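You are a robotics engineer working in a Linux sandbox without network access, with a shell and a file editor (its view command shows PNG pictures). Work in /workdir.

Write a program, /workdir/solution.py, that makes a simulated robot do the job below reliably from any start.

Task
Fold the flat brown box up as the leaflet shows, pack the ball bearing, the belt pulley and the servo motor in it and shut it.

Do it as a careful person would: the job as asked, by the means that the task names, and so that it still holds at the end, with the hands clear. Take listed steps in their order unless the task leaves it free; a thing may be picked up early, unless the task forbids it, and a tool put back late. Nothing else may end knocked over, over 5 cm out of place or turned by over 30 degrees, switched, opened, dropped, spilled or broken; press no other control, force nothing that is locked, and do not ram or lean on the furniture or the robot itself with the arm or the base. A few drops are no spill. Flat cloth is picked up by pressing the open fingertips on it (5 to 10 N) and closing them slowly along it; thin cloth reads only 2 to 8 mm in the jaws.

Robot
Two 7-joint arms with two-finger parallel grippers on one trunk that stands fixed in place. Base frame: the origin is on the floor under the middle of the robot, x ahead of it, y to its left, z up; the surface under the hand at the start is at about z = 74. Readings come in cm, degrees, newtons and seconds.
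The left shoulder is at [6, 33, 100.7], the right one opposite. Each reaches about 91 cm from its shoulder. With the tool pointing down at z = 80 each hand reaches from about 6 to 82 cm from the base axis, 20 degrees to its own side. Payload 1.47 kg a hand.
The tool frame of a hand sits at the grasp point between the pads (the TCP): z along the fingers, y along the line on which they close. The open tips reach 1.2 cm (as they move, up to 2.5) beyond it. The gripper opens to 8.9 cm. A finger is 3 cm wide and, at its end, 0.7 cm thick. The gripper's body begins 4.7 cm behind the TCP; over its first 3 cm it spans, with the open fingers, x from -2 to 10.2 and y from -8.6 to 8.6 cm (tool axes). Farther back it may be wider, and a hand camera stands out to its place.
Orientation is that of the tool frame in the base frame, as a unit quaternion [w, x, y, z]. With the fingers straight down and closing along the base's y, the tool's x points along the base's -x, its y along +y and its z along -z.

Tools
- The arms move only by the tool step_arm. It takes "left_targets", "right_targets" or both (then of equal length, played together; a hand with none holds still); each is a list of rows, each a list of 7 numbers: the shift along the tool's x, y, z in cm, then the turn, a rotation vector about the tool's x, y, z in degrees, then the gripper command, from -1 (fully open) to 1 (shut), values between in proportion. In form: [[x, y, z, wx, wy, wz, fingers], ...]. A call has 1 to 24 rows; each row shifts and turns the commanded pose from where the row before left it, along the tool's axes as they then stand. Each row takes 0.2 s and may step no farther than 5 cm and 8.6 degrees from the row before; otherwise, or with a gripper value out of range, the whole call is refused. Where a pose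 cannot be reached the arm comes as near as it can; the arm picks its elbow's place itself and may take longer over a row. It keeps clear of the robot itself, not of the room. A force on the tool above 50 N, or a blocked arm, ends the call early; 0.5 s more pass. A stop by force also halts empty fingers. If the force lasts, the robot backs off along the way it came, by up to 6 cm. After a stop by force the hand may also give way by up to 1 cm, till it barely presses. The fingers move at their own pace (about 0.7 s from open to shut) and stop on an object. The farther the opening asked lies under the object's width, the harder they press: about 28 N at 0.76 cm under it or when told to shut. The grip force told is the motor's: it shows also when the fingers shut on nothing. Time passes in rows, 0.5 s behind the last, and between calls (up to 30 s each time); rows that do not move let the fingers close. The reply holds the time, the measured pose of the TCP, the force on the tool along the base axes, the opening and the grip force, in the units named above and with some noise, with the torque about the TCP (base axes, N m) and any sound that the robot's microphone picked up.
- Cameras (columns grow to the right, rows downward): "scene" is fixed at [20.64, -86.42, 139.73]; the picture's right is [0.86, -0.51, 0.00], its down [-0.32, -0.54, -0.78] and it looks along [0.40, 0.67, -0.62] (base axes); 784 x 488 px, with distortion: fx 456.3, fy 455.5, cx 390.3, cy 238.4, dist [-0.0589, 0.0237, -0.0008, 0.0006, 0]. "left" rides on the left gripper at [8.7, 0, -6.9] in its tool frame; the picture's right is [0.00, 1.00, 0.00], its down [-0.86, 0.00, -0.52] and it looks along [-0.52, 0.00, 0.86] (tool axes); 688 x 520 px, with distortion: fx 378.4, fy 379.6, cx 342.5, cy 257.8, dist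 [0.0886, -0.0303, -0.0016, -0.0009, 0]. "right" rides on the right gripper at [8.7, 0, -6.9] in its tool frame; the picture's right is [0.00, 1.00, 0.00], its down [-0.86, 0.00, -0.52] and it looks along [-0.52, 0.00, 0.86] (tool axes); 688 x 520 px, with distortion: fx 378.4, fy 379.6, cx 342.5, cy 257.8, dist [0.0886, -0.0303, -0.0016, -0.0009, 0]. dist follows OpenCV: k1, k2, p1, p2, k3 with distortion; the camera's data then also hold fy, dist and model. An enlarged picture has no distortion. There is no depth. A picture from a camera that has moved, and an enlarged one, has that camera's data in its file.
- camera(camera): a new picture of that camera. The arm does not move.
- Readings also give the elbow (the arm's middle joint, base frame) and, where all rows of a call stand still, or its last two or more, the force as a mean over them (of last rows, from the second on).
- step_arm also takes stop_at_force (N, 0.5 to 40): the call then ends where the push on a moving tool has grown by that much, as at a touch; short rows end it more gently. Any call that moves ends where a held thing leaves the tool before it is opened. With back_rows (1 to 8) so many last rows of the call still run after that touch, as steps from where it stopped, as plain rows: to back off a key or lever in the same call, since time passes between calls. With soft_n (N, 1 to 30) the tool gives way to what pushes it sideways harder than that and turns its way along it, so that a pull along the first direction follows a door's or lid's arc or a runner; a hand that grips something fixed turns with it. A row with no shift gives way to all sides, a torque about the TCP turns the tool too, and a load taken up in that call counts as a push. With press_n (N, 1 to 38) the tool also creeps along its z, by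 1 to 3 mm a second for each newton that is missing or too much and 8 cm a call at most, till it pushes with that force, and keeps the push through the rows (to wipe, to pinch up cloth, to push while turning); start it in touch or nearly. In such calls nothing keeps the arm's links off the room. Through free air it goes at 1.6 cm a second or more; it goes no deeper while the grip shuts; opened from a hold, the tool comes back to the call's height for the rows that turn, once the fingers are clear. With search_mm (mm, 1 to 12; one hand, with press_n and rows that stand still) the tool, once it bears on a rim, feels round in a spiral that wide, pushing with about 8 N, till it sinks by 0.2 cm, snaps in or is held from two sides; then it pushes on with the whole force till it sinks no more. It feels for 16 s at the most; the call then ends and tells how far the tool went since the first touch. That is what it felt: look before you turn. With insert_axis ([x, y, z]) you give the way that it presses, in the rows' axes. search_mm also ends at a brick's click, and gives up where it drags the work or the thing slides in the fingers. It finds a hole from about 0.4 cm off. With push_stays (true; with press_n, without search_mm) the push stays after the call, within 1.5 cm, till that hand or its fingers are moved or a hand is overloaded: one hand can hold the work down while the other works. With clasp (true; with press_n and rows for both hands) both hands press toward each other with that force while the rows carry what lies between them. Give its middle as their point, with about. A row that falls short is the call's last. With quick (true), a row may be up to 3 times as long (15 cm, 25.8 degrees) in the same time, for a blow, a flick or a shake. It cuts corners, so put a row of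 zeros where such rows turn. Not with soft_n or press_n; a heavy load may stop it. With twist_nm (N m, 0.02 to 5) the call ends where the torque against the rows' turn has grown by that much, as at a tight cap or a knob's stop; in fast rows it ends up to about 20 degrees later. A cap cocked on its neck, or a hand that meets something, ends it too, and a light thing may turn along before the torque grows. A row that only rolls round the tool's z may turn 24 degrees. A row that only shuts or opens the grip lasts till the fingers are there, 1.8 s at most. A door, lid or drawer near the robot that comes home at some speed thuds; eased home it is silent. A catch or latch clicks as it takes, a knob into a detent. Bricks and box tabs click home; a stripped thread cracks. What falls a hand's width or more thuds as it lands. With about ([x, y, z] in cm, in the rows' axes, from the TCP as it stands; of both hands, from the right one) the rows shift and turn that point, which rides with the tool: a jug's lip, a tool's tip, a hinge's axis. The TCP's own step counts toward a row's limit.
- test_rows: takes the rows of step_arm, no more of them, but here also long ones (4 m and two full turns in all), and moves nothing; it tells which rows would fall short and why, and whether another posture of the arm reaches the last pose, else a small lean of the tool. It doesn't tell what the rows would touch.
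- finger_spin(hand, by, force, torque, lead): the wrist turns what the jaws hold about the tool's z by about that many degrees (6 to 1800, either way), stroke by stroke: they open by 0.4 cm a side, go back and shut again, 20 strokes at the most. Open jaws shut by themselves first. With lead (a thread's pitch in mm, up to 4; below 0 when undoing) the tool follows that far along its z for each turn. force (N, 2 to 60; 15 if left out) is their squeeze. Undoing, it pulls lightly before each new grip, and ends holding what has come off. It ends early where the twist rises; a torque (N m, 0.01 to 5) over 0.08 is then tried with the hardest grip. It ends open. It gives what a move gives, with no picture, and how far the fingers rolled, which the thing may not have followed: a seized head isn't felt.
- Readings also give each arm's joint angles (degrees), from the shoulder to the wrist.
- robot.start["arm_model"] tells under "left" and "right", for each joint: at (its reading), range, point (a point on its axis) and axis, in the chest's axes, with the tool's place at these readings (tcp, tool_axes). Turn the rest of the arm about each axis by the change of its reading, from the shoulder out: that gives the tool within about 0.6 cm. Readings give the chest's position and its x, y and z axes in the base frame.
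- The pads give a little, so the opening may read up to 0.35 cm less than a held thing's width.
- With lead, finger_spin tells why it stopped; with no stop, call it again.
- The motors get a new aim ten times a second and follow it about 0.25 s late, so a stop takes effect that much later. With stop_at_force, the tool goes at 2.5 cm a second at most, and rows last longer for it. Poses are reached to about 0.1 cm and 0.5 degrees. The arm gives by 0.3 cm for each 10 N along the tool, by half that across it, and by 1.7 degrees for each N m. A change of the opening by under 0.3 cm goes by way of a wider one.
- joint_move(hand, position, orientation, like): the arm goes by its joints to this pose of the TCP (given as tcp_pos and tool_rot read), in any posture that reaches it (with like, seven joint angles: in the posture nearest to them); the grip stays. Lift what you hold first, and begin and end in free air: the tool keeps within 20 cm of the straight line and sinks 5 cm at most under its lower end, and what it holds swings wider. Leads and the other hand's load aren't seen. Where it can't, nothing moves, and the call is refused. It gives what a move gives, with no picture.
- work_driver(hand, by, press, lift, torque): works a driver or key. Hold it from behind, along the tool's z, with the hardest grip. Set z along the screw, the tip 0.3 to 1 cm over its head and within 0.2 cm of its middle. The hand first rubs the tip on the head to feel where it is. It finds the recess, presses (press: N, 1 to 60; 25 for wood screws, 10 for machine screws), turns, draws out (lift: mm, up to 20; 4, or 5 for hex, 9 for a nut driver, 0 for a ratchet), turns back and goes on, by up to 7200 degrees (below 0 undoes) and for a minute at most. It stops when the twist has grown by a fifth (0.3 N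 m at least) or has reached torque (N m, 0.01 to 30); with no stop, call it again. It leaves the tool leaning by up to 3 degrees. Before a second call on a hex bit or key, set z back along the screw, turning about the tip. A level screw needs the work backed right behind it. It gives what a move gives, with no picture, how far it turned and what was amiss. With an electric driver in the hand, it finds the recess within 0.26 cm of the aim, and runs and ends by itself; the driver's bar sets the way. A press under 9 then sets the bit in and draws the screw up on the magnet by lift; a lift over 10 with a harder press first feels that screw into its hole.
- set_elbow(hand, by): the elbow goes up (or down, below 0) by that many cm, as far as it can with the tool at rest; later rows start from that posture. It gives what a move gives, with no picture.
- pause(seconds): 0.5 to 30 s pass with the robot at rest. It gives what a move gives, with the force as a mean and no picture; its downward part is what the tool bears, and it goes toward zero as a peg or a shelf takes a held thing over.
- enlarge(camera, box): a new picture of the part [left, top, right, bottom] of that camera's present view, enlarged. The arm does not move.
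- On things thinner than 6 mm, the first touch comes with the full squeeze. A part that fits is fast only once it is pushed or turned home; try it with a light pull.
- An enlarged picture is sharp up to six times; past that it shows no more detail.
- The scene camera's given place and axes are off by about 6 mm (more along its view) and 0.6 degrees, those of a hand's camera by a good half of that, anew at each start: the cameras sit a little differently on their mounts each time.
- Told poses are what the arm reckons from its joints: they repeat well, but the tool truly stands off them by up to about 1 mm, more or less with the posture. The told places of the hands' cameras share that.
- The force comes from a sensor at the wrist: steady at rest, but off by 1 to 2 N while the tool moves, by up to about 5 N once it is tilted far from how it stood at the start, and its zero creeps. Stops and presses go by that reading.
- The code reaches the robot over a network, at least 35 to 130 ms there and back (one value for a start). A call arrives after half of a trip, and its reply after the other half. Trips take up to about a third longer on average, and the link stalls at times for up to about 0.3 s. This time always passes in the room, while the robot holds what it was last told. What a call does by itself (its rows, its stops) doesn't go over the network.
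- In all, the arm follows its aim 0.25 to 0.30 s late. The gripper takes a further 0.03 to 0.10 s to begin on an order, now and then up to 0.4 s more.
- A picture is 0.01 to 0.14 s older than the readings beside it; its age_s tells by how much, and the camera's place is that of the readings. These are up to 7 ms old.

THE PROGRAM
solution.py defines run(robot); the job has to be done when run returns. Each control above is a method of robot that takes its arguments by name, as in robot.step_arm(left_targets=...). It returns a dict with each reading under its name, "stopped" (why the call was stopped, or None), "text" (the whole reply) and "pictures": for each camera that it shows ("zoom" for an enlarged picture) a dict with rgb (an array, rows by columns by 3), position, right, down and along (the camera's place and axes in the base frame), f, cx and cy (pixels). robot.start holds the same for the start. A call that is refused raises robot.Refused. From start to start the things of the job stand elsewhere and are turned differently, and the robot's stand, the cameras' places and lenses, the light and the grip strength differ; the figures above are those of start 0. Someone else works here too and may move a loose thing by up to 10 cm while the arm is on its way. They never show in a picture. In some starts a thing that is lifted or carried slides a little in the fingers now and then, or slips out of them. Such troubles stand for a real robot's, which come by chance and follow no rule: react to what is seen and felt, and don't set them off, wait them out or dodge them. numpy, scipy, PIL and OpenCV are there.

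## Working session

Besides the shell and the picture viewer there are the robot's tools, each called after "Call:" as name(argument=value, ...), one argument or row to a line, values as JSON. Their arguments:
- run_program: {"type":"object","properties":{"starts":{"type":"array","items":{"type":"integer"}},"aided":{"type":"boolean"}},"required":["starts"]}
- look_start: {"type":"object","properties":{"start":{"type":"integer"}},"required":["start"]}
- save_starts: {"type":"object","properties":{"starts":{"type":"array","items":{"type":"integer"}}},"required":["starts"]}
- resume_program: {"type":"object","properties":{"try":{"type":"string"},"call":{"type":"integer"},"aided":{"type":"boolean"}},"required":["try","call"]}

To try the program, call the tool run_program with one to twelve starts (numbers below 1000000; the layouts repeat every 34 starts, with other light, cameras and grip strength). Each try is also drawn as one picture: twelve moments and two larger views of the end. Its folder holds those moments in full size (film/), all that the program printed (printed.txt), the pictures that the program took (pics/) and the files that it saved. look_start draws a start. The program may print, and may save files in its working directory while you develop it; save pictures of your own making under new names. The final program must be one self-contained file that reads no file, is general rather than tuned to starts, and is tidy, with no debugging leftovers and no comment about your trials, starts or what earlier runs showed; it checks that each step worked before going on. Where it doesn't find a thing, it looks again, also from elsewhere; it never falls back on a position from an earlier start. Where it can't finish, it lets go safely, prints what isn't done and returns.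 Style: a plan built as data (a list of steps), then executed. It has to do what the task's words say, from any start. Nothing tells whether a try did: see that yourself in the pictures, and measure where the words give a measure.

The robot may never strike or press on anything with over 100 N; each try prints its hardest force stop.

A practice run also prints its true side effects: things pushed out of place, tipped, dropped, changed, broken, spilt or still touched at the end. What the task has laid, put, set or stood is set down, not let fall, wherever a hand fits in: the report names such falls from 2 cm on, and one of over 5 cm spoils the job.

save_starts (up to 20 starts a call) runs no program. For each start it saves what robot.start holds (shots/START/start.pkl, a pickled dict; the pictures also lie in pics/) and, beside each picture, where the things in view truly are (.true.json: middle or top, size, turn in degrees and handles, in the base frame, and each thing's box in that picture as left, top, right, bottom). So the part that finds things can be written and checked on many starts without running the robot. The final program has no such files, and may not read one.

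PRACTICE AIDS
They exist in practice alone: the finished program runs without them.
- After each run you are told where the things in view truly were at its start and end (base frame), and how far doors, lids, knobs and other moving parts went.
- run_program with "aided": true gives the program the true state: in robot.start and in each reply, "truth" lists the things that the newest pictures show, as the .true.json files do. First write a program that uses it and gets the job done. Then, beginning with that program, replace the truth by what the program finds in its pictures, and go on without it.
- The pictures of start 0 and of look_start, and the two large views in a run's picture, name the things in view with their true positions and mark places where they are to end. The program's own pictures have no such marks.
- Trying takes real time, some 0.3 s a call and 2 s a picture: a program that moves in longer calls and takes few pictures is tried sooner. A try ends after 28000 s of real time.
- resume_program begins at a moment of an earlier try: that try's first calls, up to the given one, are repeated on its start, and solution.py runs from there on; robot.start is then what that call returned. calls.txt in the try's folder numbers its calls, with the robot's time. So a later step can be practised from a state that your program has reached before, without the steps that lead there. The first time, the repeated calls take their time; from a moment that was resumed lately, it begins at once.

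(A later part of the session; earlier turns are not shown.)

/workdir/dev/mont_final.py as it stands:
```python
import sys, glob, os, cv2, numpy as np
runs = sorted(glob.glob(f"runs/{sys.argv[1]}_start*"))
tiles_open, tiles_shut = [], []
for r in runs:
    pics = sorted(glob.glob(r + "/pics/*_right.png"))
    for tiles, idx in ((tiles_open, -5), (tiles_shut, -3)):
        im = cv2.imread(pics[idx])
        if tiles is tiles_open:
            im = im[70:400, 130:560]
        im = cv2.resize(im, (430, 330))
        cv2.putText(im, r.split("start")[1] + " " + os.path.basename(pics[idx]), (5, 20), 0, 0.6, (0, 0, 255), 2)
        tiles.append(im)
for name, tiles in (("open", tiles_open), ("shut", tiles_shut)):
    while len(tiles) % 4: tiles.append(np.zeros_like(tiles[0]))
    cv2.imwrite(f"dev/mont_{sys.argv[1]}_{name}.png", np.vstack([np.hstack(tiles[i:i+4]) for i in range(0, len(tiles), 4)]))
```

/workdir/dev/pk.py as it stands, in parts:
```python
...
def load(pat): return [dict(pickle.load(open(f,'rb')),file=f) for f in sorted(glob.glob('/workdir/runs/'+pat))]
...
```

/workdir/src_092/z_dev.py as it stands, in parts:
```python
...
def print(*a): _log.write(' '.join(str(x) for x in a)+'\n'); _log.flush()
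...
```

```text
truly, parts that move: flat brown box right side turns from 90 (shut) to 0 (open) degrees: 0 at the start, 0 to 145.2 on the way, 89.3 at the end; flat brown box right back ear turns from 90 (shut) to 0 (open) degrees: 0 at the start, -22.3 to 151.8 on the way, 89.7 at the end; flat brown box right front ear turns from 90 (shut) to 0 (open) degrees: -0 at the start, -22.3 to 151.4 on the way, 89.6 at the end; flat brown box inner wall turns from 90 (shut) to 0 (open) degrees: -0 at the start, -0 to 107.6 on the way, 98.1 at the end; flat brown box back wall turns from 90 (shut) to 0 (open) degrees: -0 at the start, -1.8 to 90.5 on the way, 90.1 at the end; flat brown box right lid wing turns from 90 (shut) to 0 (open) degrees: 0 at the start, 0 to 172 on the way, 91.4 at the end; flat brown box front wall turns from 90 (shut) to 0 (open) degrees: -0 at the start, -0.1 to 93.1 on the way, 89.5 at the end; flat brown box wall top turns from 90 (shut) to 0 (open) degrees: -0 at the start, -0 to 98.6 on the way, 81 at the end
The box is folded, packed and shut.

start 2032: the program ran to its end; ended at 952 s after 427 calls; force stops 0; side effects: none; picture: runs/093_start2032/film.png
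truly, at the start (base frame, cm): flat brown box middle [63.7, -32.7, 74.1], turned 155.0 degrees; ball bearing middle [50.5, 3.6, 74.9], turned -140.0 degrees; flat brown box inside top [63.7, -32.9, 74.3], turned 155.0 degrees; belt pulley middle [61.3, 9.5, 74.9], turned -146.0 degrees; servo motor middle [73.6, -0.1, 74.9], turned 69.0 degrees; flat brown box right back ear middle [47.4, -37.5, 74.1], turned to 0.0 degrees (shut 90.0, open 0.0); flat brown box right side middle [52.1, -27.3, 74.1], turned to 0.0 degrees (shut 90.0, open 0.0); flat brown box right lid wing middle [43.6, -48.1, 74.1], turned to 0.0 degrees (shut 90.0, open 0.0); flat brown box back wall middle [59.0, -43.0, 74.1], turned to -0.0 degrees (shut 90.0, open 0.0); flat brown box right front ear middle [56.9, -17.1, 74.1], turned to -0.0 degrees (shut 90.0, open 0.0); flat brown box lid middle [54.4, -52.8, 74.1], turned to 0.0 degrees (shut 90.0, open 0.0); flat brown box front wall middle [68.5, -22.5, 74.1], turned to -0.0 degrees (shut 90.0, open 0.0); flat brown box wall top middle [69.8, -19.8, 74.1], turned to -0.0 degrees (shut 90.0, open 0.0)
truly, at the end (base frame, cm): flat brown box middle [51.3, -6.2, 74.1], turned 179.0 degrees; servo motor middle [56.7, -5.0, 75.2], turned 90.0 degrees; flat brown box wall top middle [51.4, 2.1, 79.5], turned to 79.3 degrees (shut 90.0, open 0.0); flat brown box front wall middle [51.4, 2.4, 76.8], turned to 89.6 degrees (shut 90.0, open 0.0); flat brown box inner wall middle [51.4, 1.7, 77.0], turned to 99.8 degrees (shut 90.0, open 0.0); flat brown box lid flap middle [51.4, 1.4, 77.0], turned to 89.5 degrees (shut 90.0, open 0.0); flat brown box left front ear middle [58.6, 2.0, 76.8], turned to 89.6 degrees (shut 90.0, open 0.0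); blue plug middle [67.6, 37.6, 74.7], turned -93.0 degrees; flat brown box back wall middle [51.2, -14.9, 76.8], turned to 90.1 degrees (shut 90.0, open 0.0); flat brown box lid middle [51.3, -6.7, 79.3], turned to 90.7 degrees (shut 90.0, open 0.0); flat brown box right lid wing middle [41.7, -6.3, 77.3], turned to 91.5 degrees (shut 90.0, open 0.0); flat brown box right side middle [41.1, -6.1, 76.8], turned to 89.3 degrees (shut 90.0, open 0.0); flat brown box left lid wing middle [60.9, -6.5, 77.3], turned to 91.9 degrees (shut 90.0, open 0.0); flat brown box left side middle [61.5, -6.3, 76.8], turned to 89.3 degrees (shut 90.0, open 0.0)
truly, parts that move: flat brown box right back ear turns from 90 (shut) to 0 (open) degrees: 0 at the start, -20.3 to 152.8 on the way, 89.7 at the end; flat brown box right side turns from 90 (shut) to 0 (open) degrees: 0 at the start, 0 to 144.4 on the way, 89.3 at the end; flat brown box right lid wing turns from 90 (shut) to 0 (open) degrees: 0 at the start, -2.1 to 172 on the way, 91.5 at the end; flat brown box back wall turns from 90 (shut) to 0 (open) degrees: -0 at the start, -1.7 to 90.5 on the way, 90.1 at the end; flat brown box right front ear turns from 90 (shut) to 0 (open) degrees: -0 at the start, -20.3 to 151.6 on the way, 89.6 at the end; flat brown box lid turns from 90 (shut) to 0 (open) degrees: 0 at the start, -0.5 to 90.7 on the way, 90.7 at the end; flat brown box front wall turns from 90 (shut) to 0 (open) degrees: -0 at the start, -0.1 to 94 on the way, 89.6 at the end; flat brown box wall top turns from 90 (shut) to 0 (open) degrees: -0 at the start, -0 to 97.9 on the way, 79.3 at the end
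The box is folded, packed and shut.

start 2036: the program ran to its end; ended at 909 s after 409 calls; force stops 0; side effects: none; picture: runs/093_start2036/film.png
truly, at the start (base frame, cm): flat brown box middle [59.0, -8.6, 74.1], turned 152.0 degrees; ball bearing middle [50.8, 26.8, 74.9], turned 87.0 degrees; flat brown box inside top [58.9, -8.8, 74.3], turned 152.0 degrees; belt pulley middle [64.0, 18.9, 74.9], turned 65.0 degrees; servo motor middle [74.2, 10.8, 74.9], turned -25.0 degrees; flat brown box right back ear middle [42.4, -12.6, 74.1], turned to 0.0 degrees (shut 90.0, open 0.0); flat brown box right front ear middle [52.9, 7.3, 74.1], turned to -0.0 degrees (shut 90.0, open 0.0); flat brown box right side middle [47.6, -2.7, 74.1], turned to 0.0 degrees (shut 90.0, open 0.0); flat brown box back wall middle [53.7, -18.6, 74.1], turned to -0.0 degrees (shut 90.0, open 0.0); flat brown box right lid wing middle [38.1, -23.0, 74.1], turned to 0.0 degrees (shut 90.0, open 0.0); flat brown box lid middle [48.7, -28.2, 74.1], turned to 0.0 degrees (shut 90.0, open 0.0); flat brown box inner wall middle [67.0, 6.6, 74.1], turned to -0.0 degrees (shut 90.0, open 0.0); flat brown box wall top middle [65.6, 4.0, 74.1], turned to -0.0 degrees (shut 90.0, open 0.0); flat brown box front wall middle [64.3, 1.4, 74.1], turned to -0.0 degrees (shut 90.0, open 0.0); flat brown box left back ear middle [65.1, -24.5, 74.1], turned to 0.0 degrees (shut 90.0, open 0.0); flat brown box lid flap middle [43.9, -37.4, 74.1], turned to 0.0 degrees (shut 90.0, open 0.0)
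truly, at the end (base frame, cm): flat brown box middle [51.3, -6.1, 74.1], turned 179.0 degrees; servo motor middle [56.8, -4.9, 75.2], turned -1.0 degrees; flat brown box wall top middle [51.4, 2.2, 79.5], turned to 80.1 degrees (shut 90.0, open 0.0); flat brown box front wall middle [51.4, 2.6, 76.8], turned to 89.6 degrees (shut 90.0, open 0.0); flat brown box inner wall middle [51.4, 1.8, 77.0], turned to 99.1 degrees (shut 90.0, open 0.0); flat brown box lid flap middle [51.4, 1.5, 76.8], turned to 88.6 degrees (shut 90.0, open 0.0); flat brown box back wall middle [51.2, -14.8, 76.8], turned to 90.1 degrees (shut 90.0, open 0.0); flat brown box left back ear middle [58.5, -14.5, 76.8], turned to 89.7 degrees (shut 90.0, open 0.0); flat brown box lid middle [51.3, -6.6, 79.2], turned to 91.6 degrees (shut 90.0, open 0.0); flat brown box right lid wing middle [41.7, -6.2, 77.1], turned to 91.7 degrees (shut 90.0, open 0.0); flat brown box right side middle [41.1, -6.0, 76.8], turned to 89.4 degrees (shut 90.0, open 0.0); flat brown box left lid wing middle [61.0, -6.4, 77.1], turned to 91.5 degrees (shut 90.0, open 0.0); flat brown box left side middle [61.5, -6.2, 76.8], turned to 89.4 degrees (shut 90.0, open 0.0)
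truly, parts that move: flat brown box right back ear turns from 90 (shut) to 0 (open) degrees: 0 at the start, -24.9 to 152.6 on the way, 89.7 at the end; flat brown box right front ear turns from 90 (shut) to 0 (open) degrees: -0 at the start, -24.9 to 151.8 on the way, 89.6 at the end; flat brown box right side turns from 90 (shut) to 0 (open) degrees: 0 at the start, 0 to 146.1 on the way, 89.4 at the end; flat brown box back wall turns from 90 (shut) to 0 (open) degrees: -0 at the start, -1.7 to 90.5 on the way, 90.1 at the end; flat brown box right lid wing turns from 90 (shut) to 0 (open) degrees: 0 at the start, 0 to 172 on the way, 91.7 at the end; flat brown box lid turns from 90 (shut) to 0 (open) degrees: 0 at the start, -0.5 to 91.6 on the way, 91.6 at the end; flat brown box inner wall turns from 90 (shut) to 0 (open) degrees: -0 at the start, -0 to 108.9 on the way, 99.1 at the end; flat brown box wall top turns from 90 (shut) to 0 (open) degrees: -0 at the start, -0 to 97.6 on the way, 80.1 at the end
The box is folded, packed and shut.

start 2039: the program ran to its end; ended at 978 s after 441 calls; force stops 0; side effects: none; picture: runs/093_start2039/film.png
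truly, at the start (base frame, cm): flat brown box middle [51.9, -5.7, 74.1], turned -178.0 degrees; ball bearing middle [52.3, 27.3, 74.9], turned -26.0 degrees; flat brown box inside top [51.9, -5.9, 74.3], turned -178.0 degrees; belt pulley middle [38.0, 10.6, 74.9], turned 73.0 degrees; servo motor middle [62.2, 21.6, 74.9], turned 162.0 degrees; flat brown box right side middle [39.1, -6.1, 74.1], turned to 0.0 degrees (shut 90.0, open 0.0); flat brown box right back ear middle [39.5, -17.4, 74.1], turned to 0.0 degrees (shut 90.0, open 0.0); flat brown box back wall middle [52.2, -17.0, 74.1], turned to -0.0 degrees (shut 90.0, open 0.0); flat brown box right front ear middle [38.7, 5.1, 74.1], turned to -0.0 degrees (shut 90.0, open 0.0); flat brown box front wall middle [51.5, 5.6, 74.1], turned to -0.0 degrees (shut 90.0, open 0.0); flat brown box wall top middle [51.4, 8.6, 74.1], turned to -0.0 degrees (shut 90.0, open 0.0); flat brown box left side middle [64.7, -5.3, 74.1], turned to 0.0 degrees (shut 90.0, open 0.0); flat brown box right lid wing middle [40.9, -28.6, 74.1], turned to 0.0 degrees (shut 90.0, open 0.0); flat brown box lid middle [52.6, -27.8, 74.1], turned to 0.0 degrees (shut 90.0, open 0.0); flat brown box inner wall middle [51.3, 11.5, 74.1], turned to -0.0 degrees (shut 90.0, open 0.0); flat brown box left back ear middle [65.0, -16.6, 74.1], turned to 0.0 degrees (shut 90.0, open 0.0)
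truly, at the end (base frame, cm): flat brown box middle [51.3, -6.0, 74.1], turned 180.0 degrees; ball bearing middle [45.6, -4.9, 75.2], turned -14.0 degrees; servo motor middle [56.9, -5.1, 75.2], turned 180.0 degrees; flat brown box wall top middle [51.3, 2.3, 79.5], turned to 79.6 degrees (shut 90.0, open 0.0); flat brown box front wall middle [51.4, 2.7, 76.8], turned to 89.6 degrees (shut 90.0, open 0.0); flat brown box inner wall middle [51.3, 1.9, 77.0], turned to 99.5 degrees (shut 90.0, open 0.0); flat brown box lid flap middle [51.3, 1.6, 77.0], turned to 89.5 degrees (shut 90.0, open 0.0); flat brown box left front ear middle [58.6, 2.3, 76.8], turned to 89.6 degrees (shut 90.0, open 0.0); flat brown box back wall middle [51.2, -14.7, 76.8], turned to 90.1 degrees (shut 90.0, open 0.0); flat brown box lid middle [51.3, -6.5, 79.3], turned to 90.8 degrees (shut 90.0, open 0.0); flat brown box right lid wing middle [41.6, -6.1, 77.3], turned to 91.8 degrees (shut 90.0, open 0.0); flat brown box right side middle [41.1, -5.9, 76.8], turned to 89.3 degrees (shut 90.0, open 0.0); flat brown box left lid wing middle [60.9, -6.3, 77.3], turned to 92.3 degrees (shut 90.0, open 0.0); flat brown box left side middle [61.5, -6.1, 76.8], turned to 89.3 degrees (shut 90.0, open 0.0)
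truly, parts that move: flat brown box right side turns from 90 (shut) to 0 (open) degrees: 0 at the start, 0 to 146 on the way, 89.3 at the end; flat brown box right back ear turns from 90 (shut) to 0 (open) degrees: 0 at the start, -24.5 to 151.9 on the way, 89.7 at the end; flat brown box back wall turns from 90 (shut) to 0 (open) degrees: -0 at the start, -1.8 to 90.5 on the way, 90.1 at the end; flat brown box right front ear turns from 90 (shut) to 0 (open) degrees: -0 at the start, -24.6 to 151.7 on the way, 89.6 at the end; flat brown box front wall turns from 90 (shut) to 0 (open) degrees: -0 at the start, -0 to 93.6 on the way, 89.6 at the end; flat brown box wall top turns from 90 (shut) to 0 (open) degrees: -0 at the start, -0 to 97.9 on the way, 79.6 at the end; flat brown box left side turns from 90 (shut) to 0 (open) degrees: 0 at the start, 0 to 139.9 on the way, 89.3 at the end; flat brown box right lid wing turns from 90 (shut) to 0 (open) degrees: 0 at the start, 0 to 172 on the way, 91.8 at the end
Trouble in 'pack the belt pulley': the belt pulley isn't between the jaws
Trouble in 'pack the servo motor': stopped in row 10 (left hand): the held thing left the tool; the commanded pose is now the measured one
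The box is folded, packed and shut.
```

```bash
cd /workdir && python dev/mont_final.py 093 && for d in runs/093_start*; do echo "== $d: $(cat $d/printed.txt | tr '\n' '|' | cut -c1-600)"; done
```

```text
== runs/093_start2006: The box is folded, packed and shut.|
== runs/093_start2008: The box is folded, packed and shut.|
== runs/093_start2011: The box is folded, packed and shut.|
== runs/093_start2014: The box is folded, packed and shut.|
== runs/093_start2017: The box is folded, packed and shut.|
== runs/093_start2021: Trouble in 'pack the servo motor': stopped in row 7 (left hand): the held thing left the tool; the commanded pose is now the measured one|The box is folded, packed and shut.|
== runs/093_start2024: The box is folded, packed and shut.|
== runs/093_start2027: The box is folded, packed and shut.|
== runs/093_start2030: The box is folded, packed and shut.|
== runs/093_start2032: The box is folded, packed and shut.|
== runs/093_start2036: The box is folded, packed and shut.|
== runs/093_start2039: Trouble in 'pack the belt pulley': the belt pulley isn't between the jaws|Trouble in 'pack the servo motor': stopped in row 10 (left hand): the held thing left the tool; the commanded pose is now the measured one|The box is folded, packed and shut.|
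```

View /workdir/dev/mont_093_open.png

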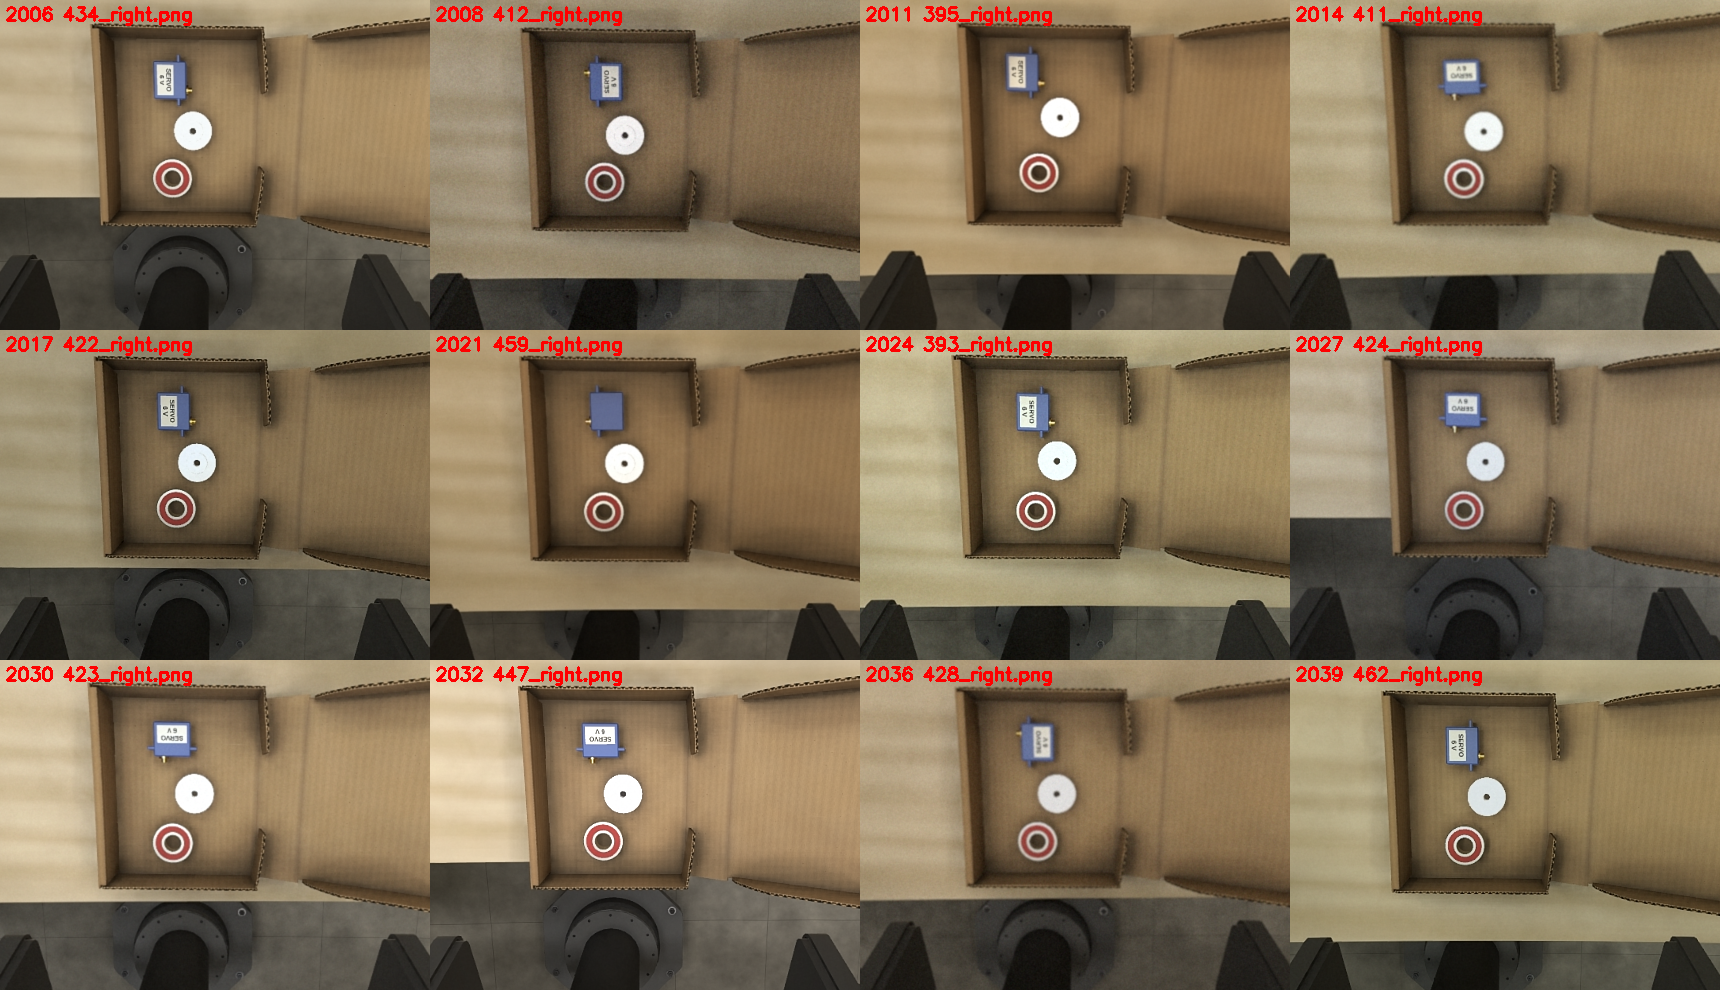

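View /workdir/dev/mont_093_shut.png

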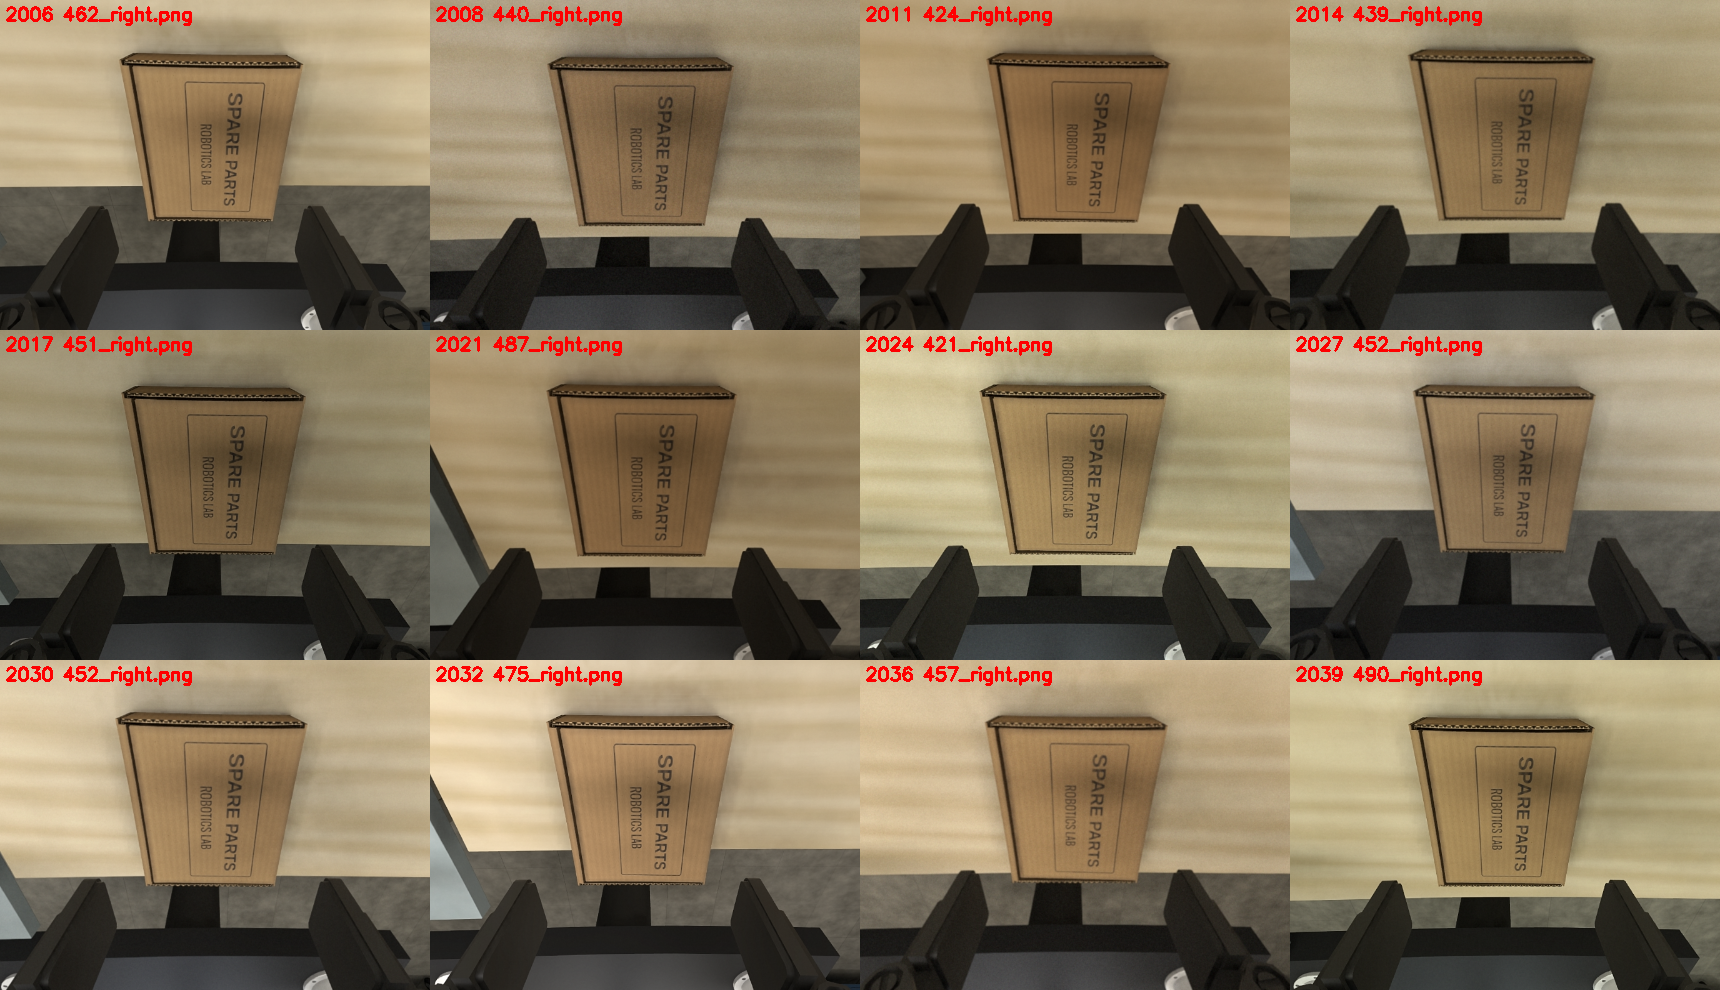

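```bash
cd /workdir && for s in 2021 2039; do echo "== $s"; tail -n 125 runs/093_start$s/calls.txt | head -n 95 | cut -c1-170 | grep -n -i -B2 -A3 -E "left the tool|stopped|thud" | head -40; ls runs/093_start$s/pics | grep png | tail -26 | tr '\n' ' '; echo; done; head -5 runs/093_start2021/calls.txt | cut -c1-250
```

```text
== 2021
160_right.png 204_right.png 206_right.png 237_right.png 239_right.png 275_right.png 278_right.png 286_right.png 288_right.png 387_right.png 390_right.png 394_left.png 405_right.png 407_right.png 412_left.png 423_right.png 425_right.png 430_left.png 441_right.png 443_right.png 447_left.png 459_right.png 461_right.png 487_right.png 490_right.png 492_right.png 
== 2039
245_right.png 247_right.png 256_right.png 258_right.png 367_right.png 369_right.png 373_left.png 385_right.png 387_right.png 391_left.png 402_right.png 404_right.png 408_left.png 411_left.png 423_right.png 425_right.png 429_left.png 441_right.png 443_right.png 447_left.png 450_left.png 462_right.png 464_right.png 490_right.png 493_right.png 495_right.png 
1 0.9 s step_arm
2 4.8 s joint_move
3 4.9 s camera
4 9.1 s joint_move
5 9.2 s camera
```

```bash
cd /workdir && python - <<'EOF'
import cv2, numpy as np
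items = [("2021","430_left"),("2021","441_right"),("2021","447_left"),("2021","459_right"),
         ("2039","391_left"),("2039","408_left"),("2039","411_left"),("2039","429_left"),
         ("2039","441_right"),("2039","447_left"),("2039","450_left"),("2039","462_right")]
t=[]
for s,n in items:
    im=cv2.resize(cv2.imread(f"runs/093_start{s}/pics/{n}.png"),(430,325))
    cv2.putText(im,f"{s} {n}",(5,20),0,0.6,(0,0,255),2); t.append(im)
cv2.imwrite("dev/mont_093_slips.png",np.vstack([np.hstack(t[i:i+4]) for i in range(0,12,4)]))
import json
for n in ("391_left","408_left","411_left"):
    d=json.load(open(f"runs/093_start2039/pics/{n}.json")); print(n,d.get("position"))
EOF
```

```text
391_left [42.43, 17.18, 96.22]
408_left [42.3, 16.63, 96.2]
411_left [44.07, 10.75, 96.06]
```

View /workdir/dev/mont_093_slips.png

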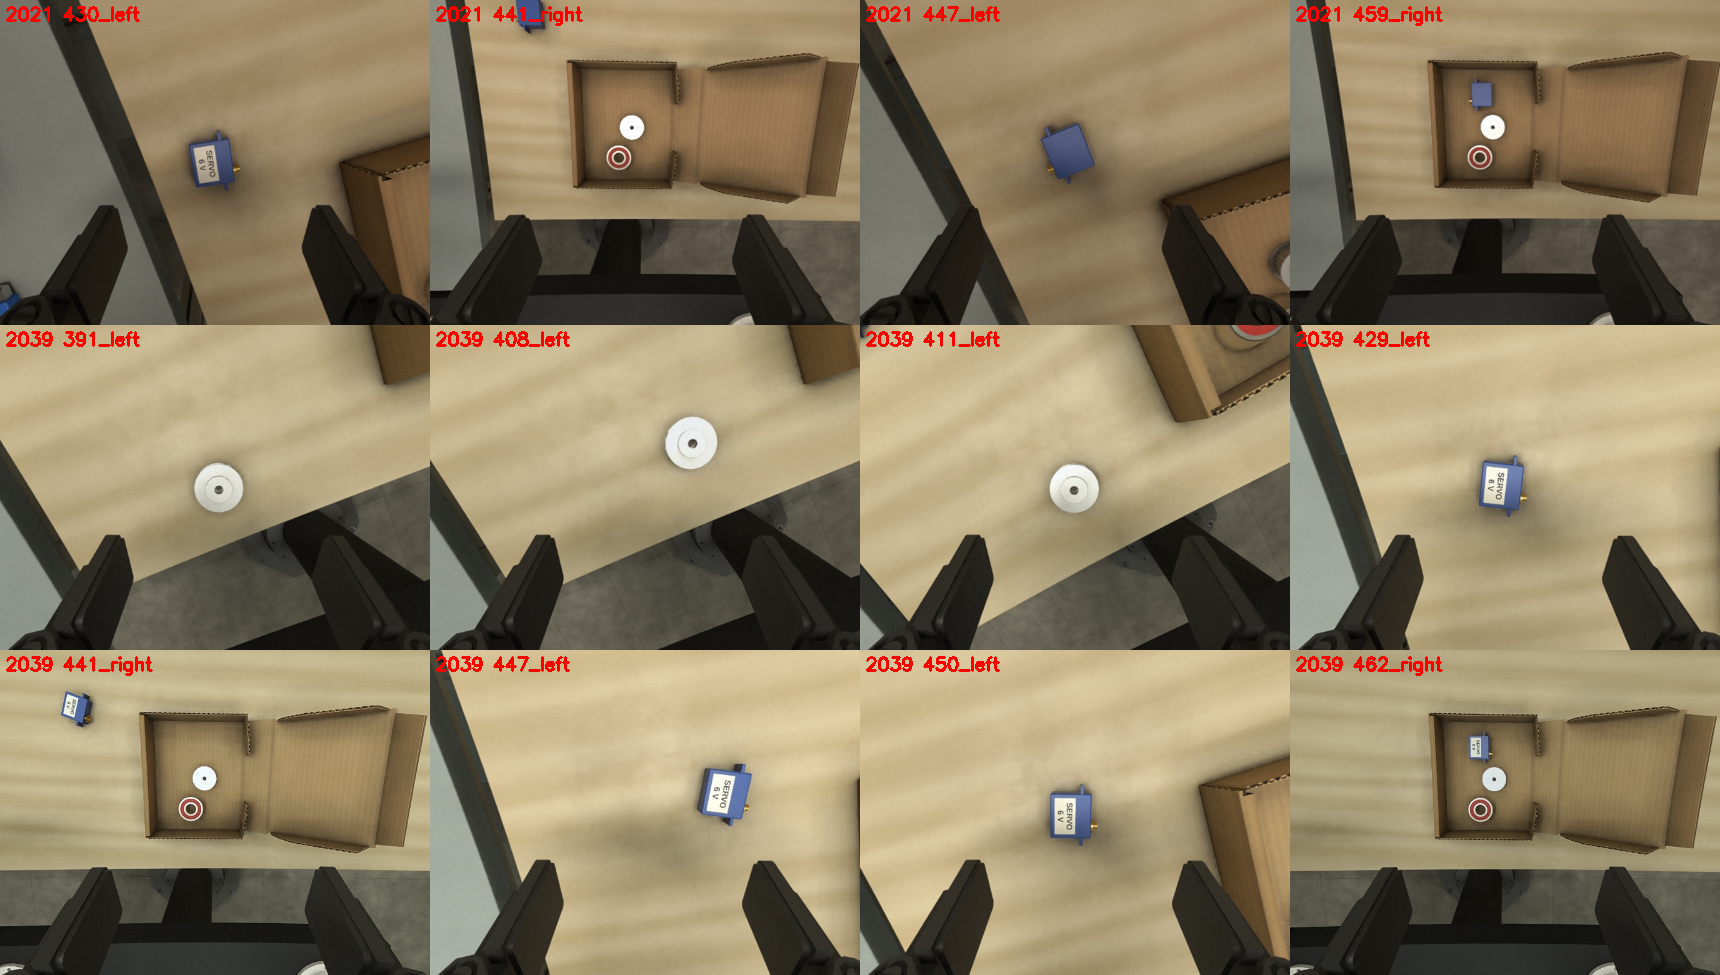

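Call:
run_program(
  starts=[2995,2998,3001,3004,3008,3011,3014,3017,3020,3023],
  aided=false,
)

```text
start 2995: the program ran to its end; ended at 997 s after 441 calls; force stops 0; side effects: none; picture: runs/094_start2995/film.png
truly, at the start (base frame, cm): flat brown box middle [48.9, 6.3, 74.1], turned 140.0 degrees; ball bearing middle [71.7, 21.0, 74.9], turned -12.0 degrees; flat brown box inside top [48.7, 6.2, 74.3], turned 140.0 degrees; belt pulley middle [46.1, 30.3, 74.9], turned -75.0 degrees; servo motor middle [38.4, 26.1, 74.9], turned -154.0 degrees; flat brown box right front ear middle [46.2, 23.1, 74.1], turned to 0.0 degrees (shut 90.0, open 0.0); flat brown box left side middle [58.7, -1.9, 74.1], turned to -0.0 degrees (shut 90.0, open 0.0); flat brown box back wall middle [41.6, -2.4, 74.1], turned to -0.0 degrees (shut 90.0, open 0.0); flat brown box left back ear middle [51.5, -10.5, 74.1], turned to 0.0 degrees (shut 90.0, open 0.0); flat brown box right side middle [39.0, 14.5, 74.1], turned to 0.0 degrees (shut 90.0, open 0.0); flat brown box front wall middle [56.1, 15.0, 74.1], turned to -0.0 degrees (shut 90.0, open 0.0); flat brown box left front ear middle [65.9, 6.8, 74.1], turned to -0.0 degrees (shut 90.0, open 0.0); flat brown box wall top middle [58.0, 17.3, 74.1], turned to -0.0 degrees (shut 90.0, open 0.0); flat brown box inner wall middle [59.9, 19.6, 74.1], turned to -0.0 degrees (shut 90.0, open 0.0); flat brown box lid middle [34.7, -10.7, 74.1], turned to -0.0 degrees (shut 90.0, open 0.0); flat brown box left lid wing middle [43.6, -18.5, 74.1], turned to 0.0 degrees (shut 90.0, open 0.0)
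truly, at the end (base frame, cm): servo motor middle [56.9, -5.1, 75.2], turned 179.0 degrees; flat brown box wall top middle [51.4, 2.1, 79.5], turned to 80.6 degrees (shut 90.0, open 0.0); flat brown box front wall middle [51.5, 2.5, 76.8], turned to 89.5 degrees (shut 90.0, open 0.0); flat brown box inner wall middle [51.4, 1.8, 77.0], turned to 98.5 degrees (shut 90.0, open 0.0); flat brown box lid flap middle [51.4, 1.4, 76.8], turned to 89.0 degrees (shut 90.0, open 0.0); flat brown box back wall middle [51.3, -14.9, 76.8], turned to 90.1 degrees (shut 90.0, open 0.0); flat brown box lid middle [51.4, -6.7, 79.3], turned to 91.3 degrees (shut 90.0, open 0.0); flat brown box right lid wing middle [41.7, -6.3, 77.2], turned to 91.7 degrees (shut 90.0, open 0.0); flat brown box right side middle [41.2, -6.1, 76.8], turned to 89.4 degrees (shut 90.0, open 0.0); flat brown box left lid wing middle [61.0, -6.5, 77.2], turned to 91.8 degrees (shut 90.0, open 0.0); flat brown box left side middle [61.5, -6.3, 76.8], turned to 89.4 degrees (shut 90.0, open 0.0)
truly, parts that move: flat brown box right front ear turns from 90 (shut) to 0 (open) degrees: 0 at the start, -26 to 151.7 on the way, 89.6 at the end; flat brown box left side turns from 90 (shut) to 0 (open) degrees: -0 at the start, -0 to 140 on the way, 89.4 at the end; flat brown box back wall turns from 90 (shut) to 0 (open) degrees: -0 at the start, -1.8 to 90.5 on the way, 90.1 at the end; flat brown box left back ear turns from 90 (shut) to 0 (open) degrees: 0 at the start, -10.2 to 151.5 on the way, 89.7 at the end; flat brown box right side turns from 90 (shut) to 0 (open) degrees: 0 at the start, 0 to 146.4 on the way, 89.4 at the end; flat brown box front wall turns from 90 (shut) to 0 (open) degrees: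 -0 at the start, -0.1 to 90.5 on the way, 89.5 at the end; flat brown box left front ear turns from 90 (shut) to 0 (open) degrees: -0 at the start, -10.3 to 151 on the way, 89.6 at the end; flat brown box wall top turns from 90 (shut) to 0 (open) degrees: -0 at the start, -0 to 98.1 on the way, 80.6 at the end
The box is folded, packed and shut.

start 2998: the program ran to its end; ended at 873 s after 396 calls; force stops 0; side effects: none; picture: runs/094_start2998/film.png
truly, at the start (base frame, cm): flat brown box middle [62.6, -17.9, 74.1], turned 159.0 degrees; ball bearing middle [53.2, 5.1, 74.9], turned -88.0 degrees; flat brown box inside top [62.6, -18.1, 74.3], turned 159.0 degrees; belt pulley middle [60.4, 23.0, 74.9], turned 95.0 degrees; servo motor middle [62.7, 12.1, 74.9], turned 19.0 degrees; flat brown box right back ear middle [46.7, -23.9, 74.1], turned to 0.0 degrees (shut 90.0, open 0.0); flat brown box right side middle [50.6, -13.4, 74.1], turned to 0.0 degrees (shut 90.0, open 0.0); flat brown box right lid wing middle [43.7, -34.7, 74.1], turned to 0.0 degrees (shut 90.0, open 0.0); flat brown box back wall middle [58.6, -28.5, 74.1], turned to -0.0 degrees (shut 90.0, open 0.0); flat brown box lid middle [54.8, -38.6, 74.1], turned to -0.0 degrees (shut 90.0, open 0.0); flat brown box right front ear middle [54.6, -2.8, 74.1], turned to -0.0 degrees (shut 90.0, open 0.0); flat brown box lid flap middle [51.1, -48.3, 74.1], turned to 0.0 degrees (shut 90.0, open 0.0); flat brown box front wall middle [66.6, -7.3, 74.1], turned to -0.0 degrees (shut 90.0, open 0.0); flat brown box wall top middle [67.7, -4.5, 74.1], turned to -0.0 degrees (shut 90.0, open 0.0); flat brown box left back ear middle [70.6, -33.0, 74.1], turned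 to 0.0 degrees (shut 90.0, open 0.0); flat brown box left lid wing middle [65.6, -43.1, 74.1], turned to 0.0 degrees (shut 90.0, open 0.0)
truly, at the end (base frame, cm): flat brown box middle [51.4, -6.1, 74.1], turned 179.0 degrees; ball bearing middle [45.8, -4.8, 75.2], turned -74.0 degrees; belt pulley middle [51.5, -7.3, 75.2], turned 108.0 degrees; servo motor middle [56.9, -5.2, 75.2], turned -4.0 degrees; flat brown box wall top middle [51.6, 2.3, 79.5], turned to 81.0 degrees (shut 90.0, open 0.0); flat brown box front wall middle [51.6, 2.6, 76.8], turned to 89.5 degrees (shut 90.0, open 0.0); flat brown box inner wall middle [51.6, 1.9, 76.9], turned to 98.1 degrees (shut 90.0, open 0.0); flat brown box lid flap middle [51.6, 1.6, 77.1], turned to 90.0 degrees (shut 90.0, open 0.0); flat brown box left front ear middle [58.8, 2.1, 76.8], turned to 89.6 degrees (shut 90.0, open 0.0); flat brown box back wall middle [51.3, -14.7, 76.8], turned to 90.1 degrees (shut 90.0, open 0.0); flat brown box lid middle [51.4, -6.6, 79.4], turned to 90.2 degrees (shut 90.0, open 0.0); flat brown box right lid wing middle [41.8, -6.1, 77.3], turned to 91.7 degrees (shut 90.0, open 0.0); flat brown box right side middle [41.3, -5.9, 76.8], turned to 89.2 degrees (shut 90.0, open 0.0); flat brown box left lid wing middle [61.1, -6.4, 77.3], turned to 92.5 degrees (shut 90.0, open 0.0); flat brown box left side middle [61.6, -6.3, 76.8], turned to 89.2 degrees (shut 90.0, open 0.0)
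truly, parts that move: flat brown box right back ear turns from 90 (shut) to 0 (open) degrees: 0 at the start, -21.1 to 151.9 on the way, 89.7 at the end; flat brown box right side turns from 90 (shut) to 0 (open) degrees: 0 at the start, 0 to 144.6 on the way, 89.2 at the end; flat brown box right lid wing turns from 90 (shut) to 0 (open) degrees: 0 at the start, -0.6 to 172 on the way, 91.7 at the end; flat brown box back wall turns from 90 (shut) to 0 (open) degrees: -0 at the start, -1.8 to 90.5 on the way, 90.1 at the end; flat brown box lid turns from 90 (shut) to 0 (open) degrees: -0 at the start, -0.5 to 90.2 on the way, 90.2 at the end; flat brown box right front ear turns from 90 (shut) to 0 (open) degrees: -0 at the start, -21.1 to 151 on the way, 89.6 at the end; flat brown box lid flap turns from 90 (shut) to 0 (open) degrees: 0 at the start, 0 to 110 on the way, 90 at the end; flat brown box front wall turns from 90 (shut) to 0 (open) degrees: -0 at the start, -0.1 to 92.3 on the way, 89.5 at the end
The box is folded, packed and shut.

start 3001: the program ran to its end; ended at 959 s after 424 calls; force stops 0; side effects: none; picture: runs/094_start3001/film.png
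truly, at the start (base frame, cm): flat brown box middle [61.6, -28.5, 74.1], turned 169.0 degrees; ball bearing middle [47.9, 4.5, 74.9], turned 59.0 degrees; flat brown box inside top [61.5, -28.6, 74.3], turned 169.0 degrees; belt pulley middle [74.6, -3.3, 74.9], turned 158.0 degrees; servo motor middle [45.0, -9.3, 74.9], turned 97.0 degrees; flat brown box right back ear middle [46.9, -37.1, 74.1], turned to 0.0 degrees (shut 90.0, open 0.0); flat brown box right side middle [49.0, -26.1, 74.1], turned to 0.0 degrees (shut 90.0, open 0.0); flat brown box right lid wing middle [45.8, -48.3, 74.1], turned to 0.0 degrees (shut 90.0, open 0.0); flat brown box back wall middle [59.4, -39.6, 74.1], turned to -0.0 degrees (shut 90.0, open 0.0); flat brown box lid middle [57.4, -50.2, 74.1], turned to 0.0 degrees (shut 90.0, open 0.0); flat brown box right front ear middle [51.1, -15.0, 74.1], turned to -0.0 degrees (shut 90.0, open 0.0); flat brown box inner wall middle [64.8, -11.5, 74.1], turned to -0.0 degrees (shut 90.0, open 0.0); flat brown box front wall middle [63.7, -17.4, 74.1], turned to -0.0 degrees (shut 90.0, open 0.0); flat brown box wall top middle [64.3, -14.4, 74.1], turned to -0.0 degrees (shut 90.0, open 0.0); flat brown box left back ear middle [72.0, -41.9, 74.1], turned to 0.0 degrees (shut 90.0, open 0.0); flat brown box lid flap middle [55.5, -60.4, 74.1], turned to 0.0 degrees (shut 90.0, open 0.0)
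truly, at the end (base frame, cm): flat brown box middle [51.3, -6.0, 74.1], turned 180.0 degrees; ball bearing middle [45.6, -4.9, 75.2], turned 89.0 degrees; servo motor middle [56.8, -4.8, 75.2], turned 90.0 degrees; flat brown box wall top middle [51.3, 2.3, 79.5], turned to 80.8 degrees (shut 90.0, open 0.0); blue plug middle [62.6, 37.6, 74.7], turned -93.0 degrees; flat brown box front wall middle [51.3, 2.6, 76.8], turned to 89.5 degrees (shut 90.0, open 0.0); flat brown box inner wall middle [51.3, 1.9, 77.0], turned to 98.3 degrees (shut 90.0, open 0.0); flat brown box lid flap middle [51.3, 1.6, 76.9], turned to 89.4 degrees (shut 90.0, open 0.0); flat brown box left front ear middle [58.6, 2.3, 76.8], turned to 89.6 degrees (shut 90.0, open 0.0); flat brown box back wall middle [51.2, -14.7, 76.8], turned to 90.1 degrees (shut 90.0, open 0.0); flat brown box lid middle [51.3, -6.5, 79.3], turned to 90.9 degrees (shut 90.0, open 0.0); flat brown box right lid wing middle [41.6, -6.2, 77.2], turned to 91.9 degrees (shut 90.0, open 0.0); flat brown box right side middle [41.1, -6.0, 76.8], turned to 89.3 degrees (shut 90.0, open 0.0); flat brown box left lid wing middle [60.9, -6.3, 77.2], turned to 92.4 degrees (shut 90.0, open 0.0); flat brown box left side middle [61.5, -6.1, 76.8], turned to 89.3 degrees (shut 90.0, open 0.0)
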